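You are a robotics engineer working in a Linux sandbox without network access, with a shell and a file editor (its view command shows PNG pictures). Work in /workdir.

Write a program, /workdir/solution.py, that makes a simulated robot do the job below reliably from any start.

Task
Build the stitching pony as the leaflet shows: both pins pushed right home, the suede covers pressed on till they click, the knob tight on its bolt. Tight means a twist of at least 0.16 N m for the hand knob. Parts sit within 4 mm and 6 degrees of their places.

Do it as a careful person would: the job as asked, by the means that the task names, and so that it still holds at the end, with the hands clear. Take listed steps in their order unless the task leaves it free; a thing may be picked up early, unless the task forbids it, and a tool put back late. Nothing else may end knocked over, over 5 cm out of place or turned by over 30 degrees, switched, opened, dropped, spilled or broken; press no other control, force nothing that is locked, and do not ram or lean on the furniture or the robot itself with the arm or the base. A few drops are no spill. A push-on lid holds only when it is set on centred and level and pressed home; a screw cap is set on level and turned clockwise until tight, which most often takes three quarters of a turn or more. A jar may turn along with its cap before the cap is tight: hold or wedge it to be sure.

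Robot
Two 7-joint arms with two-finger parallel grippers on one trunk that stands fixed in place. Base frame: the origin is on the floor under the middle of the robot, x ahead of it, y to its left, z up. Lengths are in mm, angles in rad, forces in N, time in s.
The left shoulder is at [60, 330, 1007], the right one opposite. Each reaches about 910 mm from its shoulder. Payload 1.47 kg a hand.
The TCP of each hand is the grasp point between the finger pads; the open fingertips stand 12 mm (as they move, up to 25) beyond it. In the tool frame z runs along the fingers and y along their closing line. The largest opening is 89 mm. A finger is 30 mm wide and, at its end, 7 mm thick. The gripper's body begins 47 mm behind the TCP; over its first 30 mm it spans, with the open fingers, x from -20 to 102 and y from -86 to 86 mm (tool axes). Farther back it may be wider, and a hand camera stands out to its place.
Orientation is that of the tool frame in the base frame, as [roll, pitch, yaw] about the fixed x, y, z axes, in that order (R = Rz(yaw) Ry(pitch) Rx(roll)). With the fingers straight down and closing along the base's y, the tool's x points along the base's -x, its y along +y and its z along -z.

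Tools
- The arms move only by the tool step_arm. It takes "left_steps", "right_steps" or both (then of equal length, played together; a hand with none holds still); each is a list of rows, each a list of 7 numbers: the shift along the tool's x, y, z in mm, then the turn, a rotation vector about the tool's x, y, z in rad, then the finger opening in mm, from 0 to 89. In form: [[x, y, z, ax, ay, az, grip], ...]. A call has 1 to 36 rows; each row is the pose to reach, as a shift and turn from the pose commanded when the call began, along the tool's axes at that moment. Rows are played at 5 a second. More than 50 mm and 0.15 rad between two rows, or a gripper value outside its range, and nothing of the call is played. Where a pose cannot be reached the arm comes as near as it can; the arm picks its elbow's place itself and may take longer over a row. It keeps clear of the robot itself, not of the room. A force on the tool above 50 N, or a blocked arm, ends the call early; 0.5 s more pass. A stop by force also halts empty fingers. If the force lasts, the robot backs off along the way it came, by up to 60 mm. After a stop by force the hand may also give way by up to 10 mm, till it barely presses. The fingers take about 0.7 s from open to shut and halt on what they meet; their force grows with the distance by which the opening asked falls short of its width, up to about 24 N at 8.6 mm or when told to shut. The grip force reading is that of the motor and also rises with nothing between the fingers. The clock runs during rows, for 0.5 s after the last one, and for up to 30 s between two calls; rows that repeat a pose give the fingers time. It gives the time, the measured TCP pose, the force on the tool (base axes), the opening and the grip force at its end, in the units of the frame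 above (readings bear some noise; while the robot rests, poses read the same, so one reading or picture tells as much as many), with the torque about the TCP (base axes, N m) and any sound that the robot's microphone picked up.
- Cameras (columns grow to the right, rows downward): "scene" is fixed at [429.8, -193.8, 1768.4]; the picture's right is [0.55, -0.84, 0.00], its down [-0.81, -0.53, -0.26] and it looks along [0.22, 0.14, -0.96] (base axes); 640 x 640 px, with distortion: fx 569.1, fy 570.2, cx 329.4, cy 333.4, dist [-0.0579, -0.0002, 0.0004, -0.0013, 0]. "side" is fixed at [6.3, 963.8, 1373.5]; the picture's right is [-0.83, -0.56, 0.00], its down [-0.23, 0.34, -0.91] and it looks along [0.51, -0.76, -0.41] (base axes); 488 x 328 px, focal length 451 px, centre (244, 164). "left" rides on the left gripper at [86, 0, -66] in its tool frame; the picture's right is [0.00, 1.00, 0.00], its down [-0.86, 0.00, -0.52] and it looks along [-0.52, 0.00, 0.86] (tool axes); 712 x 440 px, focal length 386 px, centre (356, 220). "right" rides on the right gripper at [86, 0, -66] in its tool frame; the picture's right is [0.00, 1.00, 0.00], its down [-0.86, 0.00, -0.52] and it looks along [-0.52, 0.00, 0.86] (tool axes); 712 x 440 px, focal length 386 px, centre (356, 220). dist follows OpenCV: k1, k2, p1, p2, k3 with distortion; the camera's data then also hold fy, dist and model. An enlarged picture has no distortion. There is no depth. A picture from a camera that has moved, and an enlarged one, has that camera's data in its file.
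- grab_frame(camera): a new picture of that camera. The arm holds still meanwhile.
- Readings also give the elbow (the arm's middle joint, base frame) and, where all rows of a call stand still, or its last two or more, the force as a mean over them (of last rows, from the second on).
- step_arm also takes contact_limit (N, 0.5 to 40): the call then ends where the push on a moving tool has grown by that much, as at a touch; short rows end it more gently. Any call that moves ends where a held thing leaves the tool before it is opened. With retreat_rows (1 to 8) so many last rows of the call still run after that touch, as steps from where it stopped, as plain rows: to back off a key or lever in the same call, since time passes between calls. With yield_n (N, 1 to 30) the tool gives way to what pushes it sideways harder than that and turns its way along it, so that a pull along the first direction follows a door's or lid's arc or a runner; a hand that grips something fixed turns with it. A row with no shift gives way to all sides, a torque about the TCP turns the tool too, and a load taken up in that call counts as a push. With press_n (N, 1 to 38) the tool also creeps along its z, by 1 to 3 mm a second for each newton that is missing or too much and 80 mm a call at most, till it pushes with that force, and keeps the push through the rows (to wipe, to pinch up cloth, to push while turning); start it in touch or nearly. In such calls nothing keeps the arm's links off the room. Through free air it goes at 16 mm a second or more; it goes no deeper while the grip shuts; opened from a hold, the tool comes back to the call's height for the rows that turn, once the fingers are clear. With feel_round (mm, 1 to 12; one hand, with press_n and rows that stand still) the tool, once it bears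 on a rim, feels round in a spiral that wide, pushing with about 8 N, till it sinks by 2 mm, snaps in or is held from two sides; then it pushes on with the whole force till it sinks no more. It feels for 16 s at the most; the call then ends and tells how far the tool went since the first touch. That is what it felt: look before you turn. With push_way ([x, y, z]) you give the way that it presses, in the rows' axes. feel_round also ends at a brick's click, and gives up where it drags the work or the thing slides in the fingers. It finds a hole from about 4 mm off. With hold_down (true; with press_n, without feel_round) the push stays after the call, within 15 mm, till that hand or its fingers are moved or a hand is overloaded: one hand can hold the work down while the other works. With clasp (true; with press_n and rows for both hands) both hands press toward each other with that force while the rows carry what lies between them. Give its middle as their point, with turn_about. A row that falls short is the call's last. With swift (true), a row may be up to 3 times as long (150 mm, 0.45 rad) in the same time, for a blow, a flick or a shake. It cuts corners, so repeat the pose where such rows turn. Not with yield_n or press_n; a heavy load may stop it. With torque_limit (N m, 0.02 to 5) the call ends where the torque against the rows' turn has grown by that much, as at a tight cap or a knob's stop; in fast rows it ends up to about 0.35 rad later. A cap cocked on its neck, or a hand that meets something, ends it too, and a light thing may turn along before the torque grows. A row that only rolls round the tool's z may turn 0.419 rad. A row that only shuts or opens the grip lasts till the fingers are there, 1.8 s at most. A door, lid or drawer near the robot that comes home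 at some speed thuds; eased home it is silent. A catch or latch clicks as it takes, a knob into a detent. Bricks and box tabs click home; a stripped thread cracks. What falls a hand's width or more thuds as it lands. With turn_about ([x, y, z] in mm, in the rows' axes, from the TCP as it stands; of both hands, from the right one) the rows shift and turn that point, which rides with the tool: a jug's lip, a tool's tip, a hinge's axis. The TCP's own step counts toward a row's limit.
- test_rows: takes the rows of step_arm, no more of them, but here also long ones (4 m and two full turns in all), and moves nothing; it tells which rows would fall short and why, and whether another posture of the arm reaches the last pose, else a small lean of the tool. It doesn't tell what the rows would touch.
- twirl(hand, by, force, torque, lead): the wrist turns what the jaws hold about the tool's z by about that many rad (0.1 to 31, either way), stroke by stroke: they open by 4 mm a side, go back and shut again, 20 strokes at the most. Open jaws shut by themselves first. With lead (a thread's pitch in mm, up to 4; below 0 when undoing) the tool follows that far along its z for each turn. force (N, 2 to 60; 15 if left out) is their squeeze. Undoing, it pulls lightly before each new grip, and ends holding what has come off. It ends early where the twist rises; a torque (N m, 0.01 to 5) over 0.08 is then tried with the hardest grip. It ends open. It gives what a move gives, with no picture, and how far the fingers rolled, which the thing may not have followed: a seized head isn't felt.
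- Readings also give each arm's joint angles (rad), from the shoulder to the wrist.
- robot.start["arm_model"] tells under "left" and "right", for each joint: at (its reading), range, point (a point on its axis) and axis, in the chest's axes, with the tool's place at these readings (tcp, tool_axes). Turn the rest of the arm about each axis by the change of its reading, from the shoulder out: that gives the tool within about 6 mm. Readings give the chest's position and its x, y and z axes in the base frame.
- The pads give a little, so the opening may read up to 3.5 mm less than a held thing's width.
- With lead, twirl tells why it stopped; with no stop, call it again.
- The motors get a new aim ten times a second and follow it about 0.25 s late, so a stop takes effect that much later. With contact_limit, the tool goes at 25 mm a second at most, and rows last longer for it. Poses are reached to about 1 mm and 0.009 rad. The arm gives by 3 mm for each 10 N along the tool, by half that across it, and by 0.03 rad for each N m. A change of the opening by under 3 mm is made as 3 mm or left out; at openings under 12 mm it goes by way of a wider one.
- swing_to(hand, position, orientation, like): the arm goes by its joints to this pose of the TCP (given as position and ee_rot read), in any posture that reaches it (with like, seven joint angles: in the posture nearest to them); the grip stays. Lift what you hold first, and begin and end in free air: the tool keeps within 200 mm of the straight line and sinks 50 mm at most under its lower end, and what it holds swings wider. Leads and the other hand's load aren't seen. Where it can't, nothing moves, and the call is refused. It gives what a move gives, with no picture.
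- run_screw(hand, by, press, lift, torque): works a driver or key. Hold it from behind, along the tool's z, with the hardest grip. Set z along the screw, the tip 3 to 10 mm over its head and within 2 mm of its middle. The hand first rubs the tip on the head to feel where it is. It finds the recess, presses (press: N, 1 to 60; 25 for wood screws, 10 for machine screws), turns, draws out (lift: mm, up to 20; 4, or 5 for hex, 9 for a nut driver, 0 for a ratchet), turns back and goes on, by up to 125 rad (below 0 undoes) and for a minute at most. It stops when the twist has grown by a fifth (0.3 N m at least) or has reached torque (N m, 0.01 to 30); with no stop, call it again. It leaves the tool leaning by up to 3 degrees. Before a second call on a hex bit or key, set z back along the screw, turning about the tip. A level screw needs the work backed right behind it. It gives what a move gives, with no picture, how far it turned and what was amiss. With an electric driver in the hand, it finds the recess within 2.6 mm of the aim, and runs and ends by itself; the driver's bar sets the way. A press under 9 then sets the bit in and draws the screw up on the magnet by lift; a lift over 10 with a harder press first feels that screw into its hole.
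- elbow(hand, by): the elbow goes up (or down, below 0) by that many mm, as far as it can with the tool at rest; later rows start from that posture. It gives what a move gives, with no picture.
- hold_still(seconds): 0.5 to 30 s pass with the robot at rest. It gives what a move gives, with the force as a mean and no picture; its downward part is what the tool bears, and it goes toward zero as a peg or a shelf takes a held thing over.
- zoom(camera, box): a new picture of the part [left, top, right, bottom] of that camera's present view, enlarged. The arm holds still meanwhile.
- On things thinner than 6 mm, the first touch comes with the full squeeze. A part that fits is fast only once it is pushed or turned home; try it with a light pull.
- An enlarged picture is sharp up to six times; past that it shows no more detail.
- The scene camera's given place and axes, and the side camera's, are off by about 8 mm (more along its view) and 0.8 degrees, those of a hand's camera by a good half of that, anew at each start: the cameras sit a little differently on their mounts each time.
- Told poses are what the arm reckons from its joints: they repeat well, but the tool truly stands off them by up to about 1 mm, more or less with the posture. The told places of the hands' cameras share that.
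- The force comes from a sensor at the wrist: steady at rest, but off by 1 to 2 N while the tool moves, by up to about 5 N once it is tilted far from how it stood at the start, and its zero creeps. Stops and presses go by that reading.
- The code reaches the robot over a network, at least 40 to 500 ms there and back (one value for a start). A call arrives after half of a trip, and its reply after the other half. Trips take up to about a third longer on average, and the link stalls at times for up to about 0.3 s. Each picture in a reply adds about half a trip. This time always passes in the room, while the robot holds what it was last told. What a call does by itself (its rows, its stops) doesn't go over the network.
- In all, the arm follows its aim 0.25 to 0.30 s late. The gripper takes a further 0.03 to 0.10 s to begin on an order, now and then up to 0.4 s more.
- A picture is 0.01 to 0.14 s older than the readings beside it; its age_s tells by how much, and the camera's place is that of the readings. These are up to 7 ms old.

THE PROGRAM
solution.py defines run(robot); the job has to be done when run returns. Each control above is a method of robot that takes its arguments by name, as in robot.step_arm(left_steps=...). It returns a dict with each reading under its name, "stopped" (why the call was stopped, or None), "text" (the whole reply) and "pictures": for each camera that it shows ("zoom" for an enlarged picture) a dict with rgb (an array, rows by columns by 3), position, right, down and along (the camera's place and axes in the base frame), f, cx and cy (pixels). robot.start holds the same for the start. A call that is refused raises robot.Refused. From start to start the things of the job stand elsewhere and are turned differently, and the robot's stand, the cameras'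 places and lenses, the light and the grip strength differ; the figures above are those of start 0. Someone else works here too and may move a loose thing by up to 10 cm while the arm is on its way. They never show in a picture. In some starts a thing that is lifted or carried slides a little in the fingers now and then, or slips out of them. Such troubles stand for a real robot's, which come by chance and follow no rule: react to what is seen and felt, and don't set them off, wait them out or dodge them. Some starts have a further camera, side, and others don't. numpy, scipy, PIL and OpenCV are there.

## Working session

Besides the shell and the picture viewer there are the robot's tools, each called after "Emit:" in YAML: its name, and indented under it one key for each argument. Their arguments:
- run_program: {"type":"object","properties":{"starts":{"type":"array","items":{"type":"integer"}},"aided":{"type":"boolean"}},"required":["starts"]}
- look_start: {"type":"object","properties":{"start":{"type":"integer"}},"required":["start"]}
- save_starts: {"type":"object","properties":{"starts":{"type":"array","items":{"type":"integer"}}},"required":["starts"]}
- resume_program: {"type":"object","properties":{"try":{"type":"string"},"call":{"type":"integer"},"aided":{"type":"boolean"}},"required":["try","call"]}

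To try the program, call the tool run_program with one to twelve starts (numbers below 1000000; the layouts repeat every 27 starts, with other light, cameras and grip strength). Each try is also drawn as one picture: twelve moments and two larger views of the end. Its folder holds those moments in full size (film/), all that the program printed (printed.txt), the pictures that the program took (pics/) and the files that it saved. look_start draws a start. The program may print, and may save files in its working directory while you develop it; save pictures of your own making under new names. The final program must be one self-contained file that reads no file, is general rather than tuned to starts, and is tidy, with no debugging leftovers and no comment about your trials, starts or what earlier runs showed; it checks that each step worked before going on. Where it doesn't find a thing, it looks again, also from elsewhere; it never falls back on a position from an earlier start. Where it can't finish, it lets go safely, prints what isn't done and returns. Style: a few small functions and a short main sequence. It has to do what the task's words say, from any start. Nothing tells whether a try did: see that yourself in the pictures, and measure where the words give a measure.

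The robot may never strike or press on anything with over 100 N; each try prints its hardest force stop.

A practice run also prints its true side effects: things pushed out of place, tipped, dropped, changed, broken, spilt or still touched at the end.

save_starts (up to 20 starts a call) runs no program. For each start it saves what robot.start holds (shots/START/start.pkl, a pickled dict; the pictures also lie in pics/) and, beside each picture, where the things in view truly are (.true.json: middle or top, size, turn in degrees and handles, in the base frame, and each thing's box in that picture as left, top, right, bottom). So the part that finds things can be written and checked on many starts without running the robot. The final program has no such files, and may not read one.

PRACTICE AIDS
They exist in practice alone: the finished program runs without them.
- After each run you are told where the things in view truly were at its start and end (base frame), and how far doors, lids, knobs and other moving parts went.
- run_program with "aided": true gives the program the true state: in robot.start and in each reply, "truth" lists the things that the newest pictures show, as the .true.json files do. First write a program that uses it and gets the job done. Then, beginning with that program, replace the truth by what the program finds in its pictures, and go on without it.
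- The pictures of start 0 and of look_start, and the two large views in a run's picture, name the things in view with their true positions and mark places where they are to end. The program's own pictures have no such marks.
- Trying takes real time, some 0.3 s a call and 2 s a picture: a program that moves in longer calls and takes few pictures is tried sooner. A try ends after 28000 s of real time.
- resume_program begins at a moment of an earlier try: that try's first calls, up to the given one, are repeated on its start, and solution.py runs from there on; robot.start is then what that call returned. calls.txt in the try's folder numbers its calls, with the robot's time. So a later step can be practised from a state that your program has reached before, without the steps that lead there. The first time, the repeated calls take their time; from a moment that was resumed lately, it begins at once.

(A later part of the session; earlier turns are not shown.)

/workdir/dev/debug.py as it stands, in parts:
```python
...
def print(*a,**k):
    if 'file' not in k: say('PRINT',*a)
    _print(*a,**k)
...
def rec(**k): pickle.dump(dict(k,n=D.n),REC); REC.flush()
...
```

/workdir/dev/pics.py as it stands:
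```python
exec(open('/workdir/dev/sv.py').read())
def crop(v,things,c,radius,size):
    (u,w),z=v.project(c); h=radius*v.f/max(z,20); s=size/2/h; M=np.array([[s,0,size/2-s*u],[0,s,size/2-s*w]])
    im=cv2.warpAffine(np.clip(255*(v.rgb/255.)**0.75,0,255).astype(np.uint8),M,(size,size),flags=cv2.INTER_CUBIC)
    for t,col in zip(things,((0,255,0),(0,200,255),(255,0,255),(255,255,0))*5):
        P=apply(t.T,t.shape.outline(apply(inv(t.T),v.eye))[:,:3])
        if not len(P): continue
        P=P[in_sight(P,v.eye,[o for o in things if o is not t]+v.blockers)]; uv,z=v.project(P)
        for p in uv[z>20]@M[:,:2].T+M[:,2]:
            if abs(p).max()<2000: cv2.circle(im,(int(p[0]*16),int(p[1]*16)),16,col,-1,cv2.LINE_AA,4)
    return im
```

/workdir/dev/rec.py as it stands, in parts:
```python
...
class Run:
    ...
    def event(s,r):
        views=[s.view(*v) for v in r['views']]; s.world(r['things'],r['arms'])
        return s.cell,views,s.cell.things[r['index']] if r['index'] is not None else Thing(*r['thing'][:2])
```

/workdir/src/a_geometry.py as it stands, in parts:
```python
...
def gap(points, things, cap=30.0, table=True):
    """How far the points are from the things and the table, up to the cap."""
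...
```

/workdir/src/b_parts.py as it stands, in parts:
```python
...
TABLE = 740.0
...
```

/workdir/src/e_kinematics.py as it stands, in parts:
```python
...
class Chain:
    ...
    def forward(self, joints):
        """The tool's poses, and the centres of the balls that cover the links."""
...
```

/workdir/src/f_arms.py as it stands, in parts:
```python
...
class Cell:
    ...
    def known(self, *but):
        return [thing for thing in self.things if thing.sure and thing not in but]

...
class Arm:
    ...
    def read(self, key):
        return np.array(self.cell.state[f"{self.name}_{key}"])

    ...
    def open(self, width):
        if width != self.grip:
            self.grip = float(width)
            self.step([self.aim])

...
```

```bash
cd /workdir && export OMP_NUM_THREADS=1 OPENBLAS_NUM_THREADS=1 && cat > /tmp/a.py <<'E'
exec(open('/workdir/dev/rec.py').read())
np.set_printoptions(precision=2,suppress=True,linewidth=200)
R=Run('052_start52')
for r in R.recs:
    if 901<=r['n']<=909 or 932<=r['n']<=942:
        if r['what']=='move':
            a=r['args']; k=[x for x in a if x.endswith('steps')]
            print(r['n'],r['control'],{x:(len(y),np.array(y[-1])) if x in k else np.array(y) for x,y in a.items()},r['stopped'],'pos',r['state']['right_position'],'q',r['state']['right_joint angles'])
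        elif r['what']=='refused': print(r['n'],'refused',r['text'][:200])
        elif r['what']=='recheck' and r['thing'][0]=='knob':
            cell,views,t=R.event(r); arm=cell.right
            balls=arm.chain.forward(arm.joints)[1]
            print(r['n'],'joints',arm.joints)
            for o in cell.known():
                g=gap(balls,[o],70,False)-Chain.RADII
                if g.min()<15: print('   ',o.kind,o.middle,g.min().round(1),g.argmin(),balls[g.argmin()])
            print('   table',(balls[:,2]-TABLE-Chain.RADII).min())
E
python3 /tmp/a.py
```

```text
901 step_arm {'left_steps': (1, array([0., 0., 0., 0., 0., 0., 0.]))} None pos [611.5, -238.7, 863.4] q [-0.829, 1.052, 0.71, 1.644, 0.888, 1.363, -0.267]
902 step_arm {'left_steps': (1, array([-0.95, -0.02,  1.57,  0.  ,  0.  ,  0.  ,  0.  ]))} None pos [611.5, -238.7, 863.4] q [-0.829, 1.052, 0.71, 1.644, 0.888, 1.363, -0.267]
903 step_arm {'right_steps': (1, array([ 0.,  0.,  0.,  0.,  0.,  0., 48.]))} None pos [611.5, -238.7, 863.4] q [-0.829, 1.052, 0.71, 1.644, 0.888, 1.363, -0.267]
904 swing_to {'hand': array('right', dtype='<U5'), 'position': array([ 604.86, -230.84,  974.84]), 'like': array([-1.05,  0.96,  1.03,  1.76,  0.8 ,  1.28, -1.33]), 'orientation': array([-1.56, -0.76,  0.  ])} None pos [604.9, -230.8, 975.5] q [-1.047, 0.949, 1.025, 1.758, 0.81, 1.288, -1.339]
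905 swing_to {'hand': array('right', dtype='<U5'), 'position': array([ 610.96, -232.94,  865.29]), 'like': array([-1.06,  1.3 ,  1.06,  1.69,  0.53,  1.14, -2.68]), 'orientation': array([ 1.55, -1.05, -3.13])} None pos [610.9, -232.5, 865.4] q [-1.063, 1.307, 1.066, 1.695, 0.51, 1.14, -2.674]
906 joints [-1.06  1.31  1.07  1.7   0.51  1.14 -2.67]
    base [ 612.14 -100.28  769.99] 5.0 2 [ 250.17 -547.48 1084.14]
    parts board [ 563.95 -376.62  755.35] 5.0 2 [ 250.17 -547.48 1084.14]
    jaw board [579.58 188.71 761.38] 5.0 2 [ 250.17 -547.48 1084.14]
    leaflet [1018.52 -135.86  875.04] 5.0 2 [ 250.17 -547.48 1084.14]
    wall [ 500.   -897.12 1000.  ] 5.0 2 [ 250.17 -547.48 1084.14]
    trunk [-40.   0. 575.] 5.0 2 [ 250.17 -547.48 1084.14]
    jaw [ 611.91 -117.33  861.77] 5.0 2 [ 250.17 -547.48 1084.14]
    jaw [612.14 -84.65 862.17] 5.0 2 [ 250.17 -547.48 1084.14]
    spacer [ 612.12 -100.46  787.04] 5.0 2 [ 250.17 -547.48 1084.14]
    cover [ 611.92 -111.43  949.64] 5.0 2 [ 250.17 -547.48 1084.14]
    cover [612.09 -92.83 949.83] 5.0 2 [ 250.17 -547.48 1084.14]
    knob [ 611.6  -159.37  866.05] 5.0 2 [ 250.17 -547.48 1084.14]
    wax [ 649.39 -377.15  763.62] 5.0 2 [ 250.17 -547.48 1084.14]
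    reel [ 614.27 -460.98  772.9 ] 5.0 2 [ 250.17 -547.48 1084.14]
    post [ 548.16 -455.41  786.  ] 5.0 2 [ 250.17 -547.48 1084.14]
    washer [ 611.77 -135.37  865.68] 5.0 2 [ 250.17 -547.48 1084.14]
    pin [ 599.98 -116.92  783.86] 5.0 2 [ 250.17 -547.48 1084.14]
    pin [624.27 -83.93 784.22] 5.0 2 [ 250.17 -547.48 1084.14]
    bolt [ 611.55 -104.99  867.85] 5.0 2 [ 250.17 -547.48 1084.14]
   table 76.85980614364712
907 step_arm {'right_steps': (1, array([-3.34, -1.18, -2.22,  0.  ,  0.  ,  0.01, 48.  ]))} None pos [611.6, -235.0, 862.4] q [-1.059, 1.312, 1.059, 1.684, 0.51, 1.148, -2.667]
908 step_arm {'left_steps': (1, array([ 0.,  0.,  0.,  0.,  0.,  0., 35.]))} None pos [611.6, -234.9, 862.2] q [-1.059, 1.312, 1.059, 1.684, 0.51, 1.148, -2.667]
909 step_arm {'left_steps': (6, array([  0.,   0., -60.,   0.,   0.,   0.,  35.]))} None pos [611.6, -234.8, 862.3] q [-1.059, 1.312, 1.059, 1.684, 0.51, 1.148, -2.667]
932 step_arm {'left_steps': (1, array([0., 0., 0., 0., 0., 0., 0.]))} None pos [555.4, -188.4, 942.8] q [0.009, -0.096, 0.232, 2.527, -0.347, 0.049, -1.262]
933 step_arm {'left_steps': (1, array([-0.97, -0.02,  1.58,  0.  ,  0.  ,  0.  ,  0.  ]))} None pos [555.5, -188.3, 942.8] q [0.009, -0.096, 0.232, 2.527, -0.347, 0.049, -1.262]
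934 swing_to {'hand': array('right', dtype='<U5'), 'position': array([ 563.29, -234.94,  910.74]), 'like': array([-0.32,  0.05,  0.5 ,  2.26, -0.01,  0.56, -1.63]), 'orientation': array([2.86, 0.  , 1.82])} None pos [563.9, -235.3, 910.7] q [-0.284, 0.045, 0.468, 2.26, -0.017, 0.559, -1.621]
935 swing_to {'hand': array('right', dtype='<U5'), 'position': array([ 536.88, -206.2 ,  939.47]), 'like': array([-0.64,  0.19,  0.77,  1.99,  0.32,  1.08, -1.99]), 'orientation': array([ 3.07, -0.41,  1.96])} None pos [536.4, -206.1, 939.3] q [-0.618, 0.185, 0.744, 1.991, 0.326, 1.08, -1.997]
936 swing_to {'hand': array('right', dtype='<U5'), 'position': array([ 515.1 , -185.24,  898.57]), 'like': array([-0.95,  0.5 ,  1.06,  2.04,  0.39,  1.06, -2.1 ]), 'orientation': array([ 3.06, -0.79,  1.99])} None pos [515.3, -185.0, 898.1] q [-0.948, 0.499, 1.049, 2.042, 0.394, 1.061, -2.1]
937 swing_to {'hand': array('right', dtype='<U5'), 'position': array([ 515.16, -178.16,  955.31]), 'like': array([-1.26,  0.82,  1.34,  2.09,  0.46,  1.05, -2.21]), 'orientation': array([ 2.58, -1.12,  2.35])} None pos [514.9, -177.7, 955.2] q [-1.267, 0.822, 1.346, 2.093, 0.45, 1.04, -2.201]
938 swing_to {'hand': array('right', dtype='<U5'), 'position': array([ 519.52, -233.65, 1084.39]), 'like': array([-1.57,  1.13,  1.62,  2.14,  0.53,  1.03, -2.32]), 'orientation': array([ 1.55, -1.05, -3.14])} None pos [519.2, -233.3, 1085.0] q [-1.569, 1.152, 1.63, 2.138, 0.504, 1.025, -2.3]
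939 swing_to {'hand': array('right', dtype='<U5'), 'position': array([ 609.52, -233.65,  864.39]), 'like': array([-1.11,  1.38,  1.13,  1.71,  0.41,  1.1 , -2.61]), 'orientation': array([ 1.55, -1.05, -3.14])} None pos [609.2, -233.3, 863.2] q [-1.115, 1.395, 1.138, 1.712, 0.4, 1.098, -2.611]
940 joints [-1.11  1.4   1.14  1.71  0.4   1.1  -2.61]
    base [611.37 -99.87 768.74] 5.0 2 [ 240.57 -561.6  1063.28]
    parts board [ 563.95 -376.62  755.35] 5.0 2 [ 240.57 -561.6  1063.28]
    jaw board [579.58 188.71 761.38] 5.0 2 [ 240.57 -561.6  1063.28]
    leaflet [1018.52 -135.86  875.04] 5.0 2 [ 240.57 -561.6  1063.28]
    wall [ 500.   -897.12 1000.  ] 5.0 2 [ 240.57 -561.6  1063.28]
    trunk [-40.   0. 575.] 5.0 2 [ 240.57 -561.6  1063.28]
    jaw [ 611.07 -116.87  860.53] 5.0 2 [ 240.57 -561.6  1063.28]
    jaw [611.44 -84.19 860.91] 5.0 2 [ 240.57 -561.6  1063.28]
    spacer [ 611.36 -100.03  785.79] 5.0 2 [ 240.57 -561.6  1063.28]
    cover [ 611.12 -110.93  948.39] 5.0 2 [ 240.57 -561.6  1063.28]
    cover [611.35 -92.33 948.57] 5.0 2 [ 240.57 -561.6  1063.28]
    knob [ 610.46 -160.08  865.11] 5.0 2 [ 240.57 -561.6  1063.28]
    wax [ 649.39 -377.15  763.62] 5.0 2 [ 240.57 -561.6  1063.28]
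    reel [ 614.27 -460.98  772.9 ] 5.0 2 [ 240.57 -561.6  1063.28]
    post [ 548.16 -455.41  786.  ] 1.0 11 [ 518.01 -478.87  857.86]
    washer [ 610.86 -134.9   864.45] 5.0 2 [ 240.57 -561.6  1063.28]
    pin [ 599.15 -116.45  782.62] 5.0 2 [ 240.57 -561.6  1063.28]
    pin [623.57 -83.56 782.96] 5.0 2 [ 240.57 -561.6  1063.28]
    bolt [ 610.57 -104.5   867.16] 5.0 2 [ 240.57 -561.6  1063.28]
   table 69.86017521828467
941 step_arm {'right_steps': (1, array([-2.53,  1.35, -2.3 , -0.  , -0.01, -0.  , 48.  ]))} None pos [611.9, -235.6, 863.2] q [-1.115, 1.386, 1.136, 1.712, 0.398, 1.087, -2.602]
942 step_arm {'left_steps': (1, array([ 0.,  0.,  0.,  0.,  0.,  0., 35.]))} None pos [612.0, -235.7, 863.3] q [-1.115, 1.386, 1.136, 1.712, 0.398, 1.087, -2.602]
```

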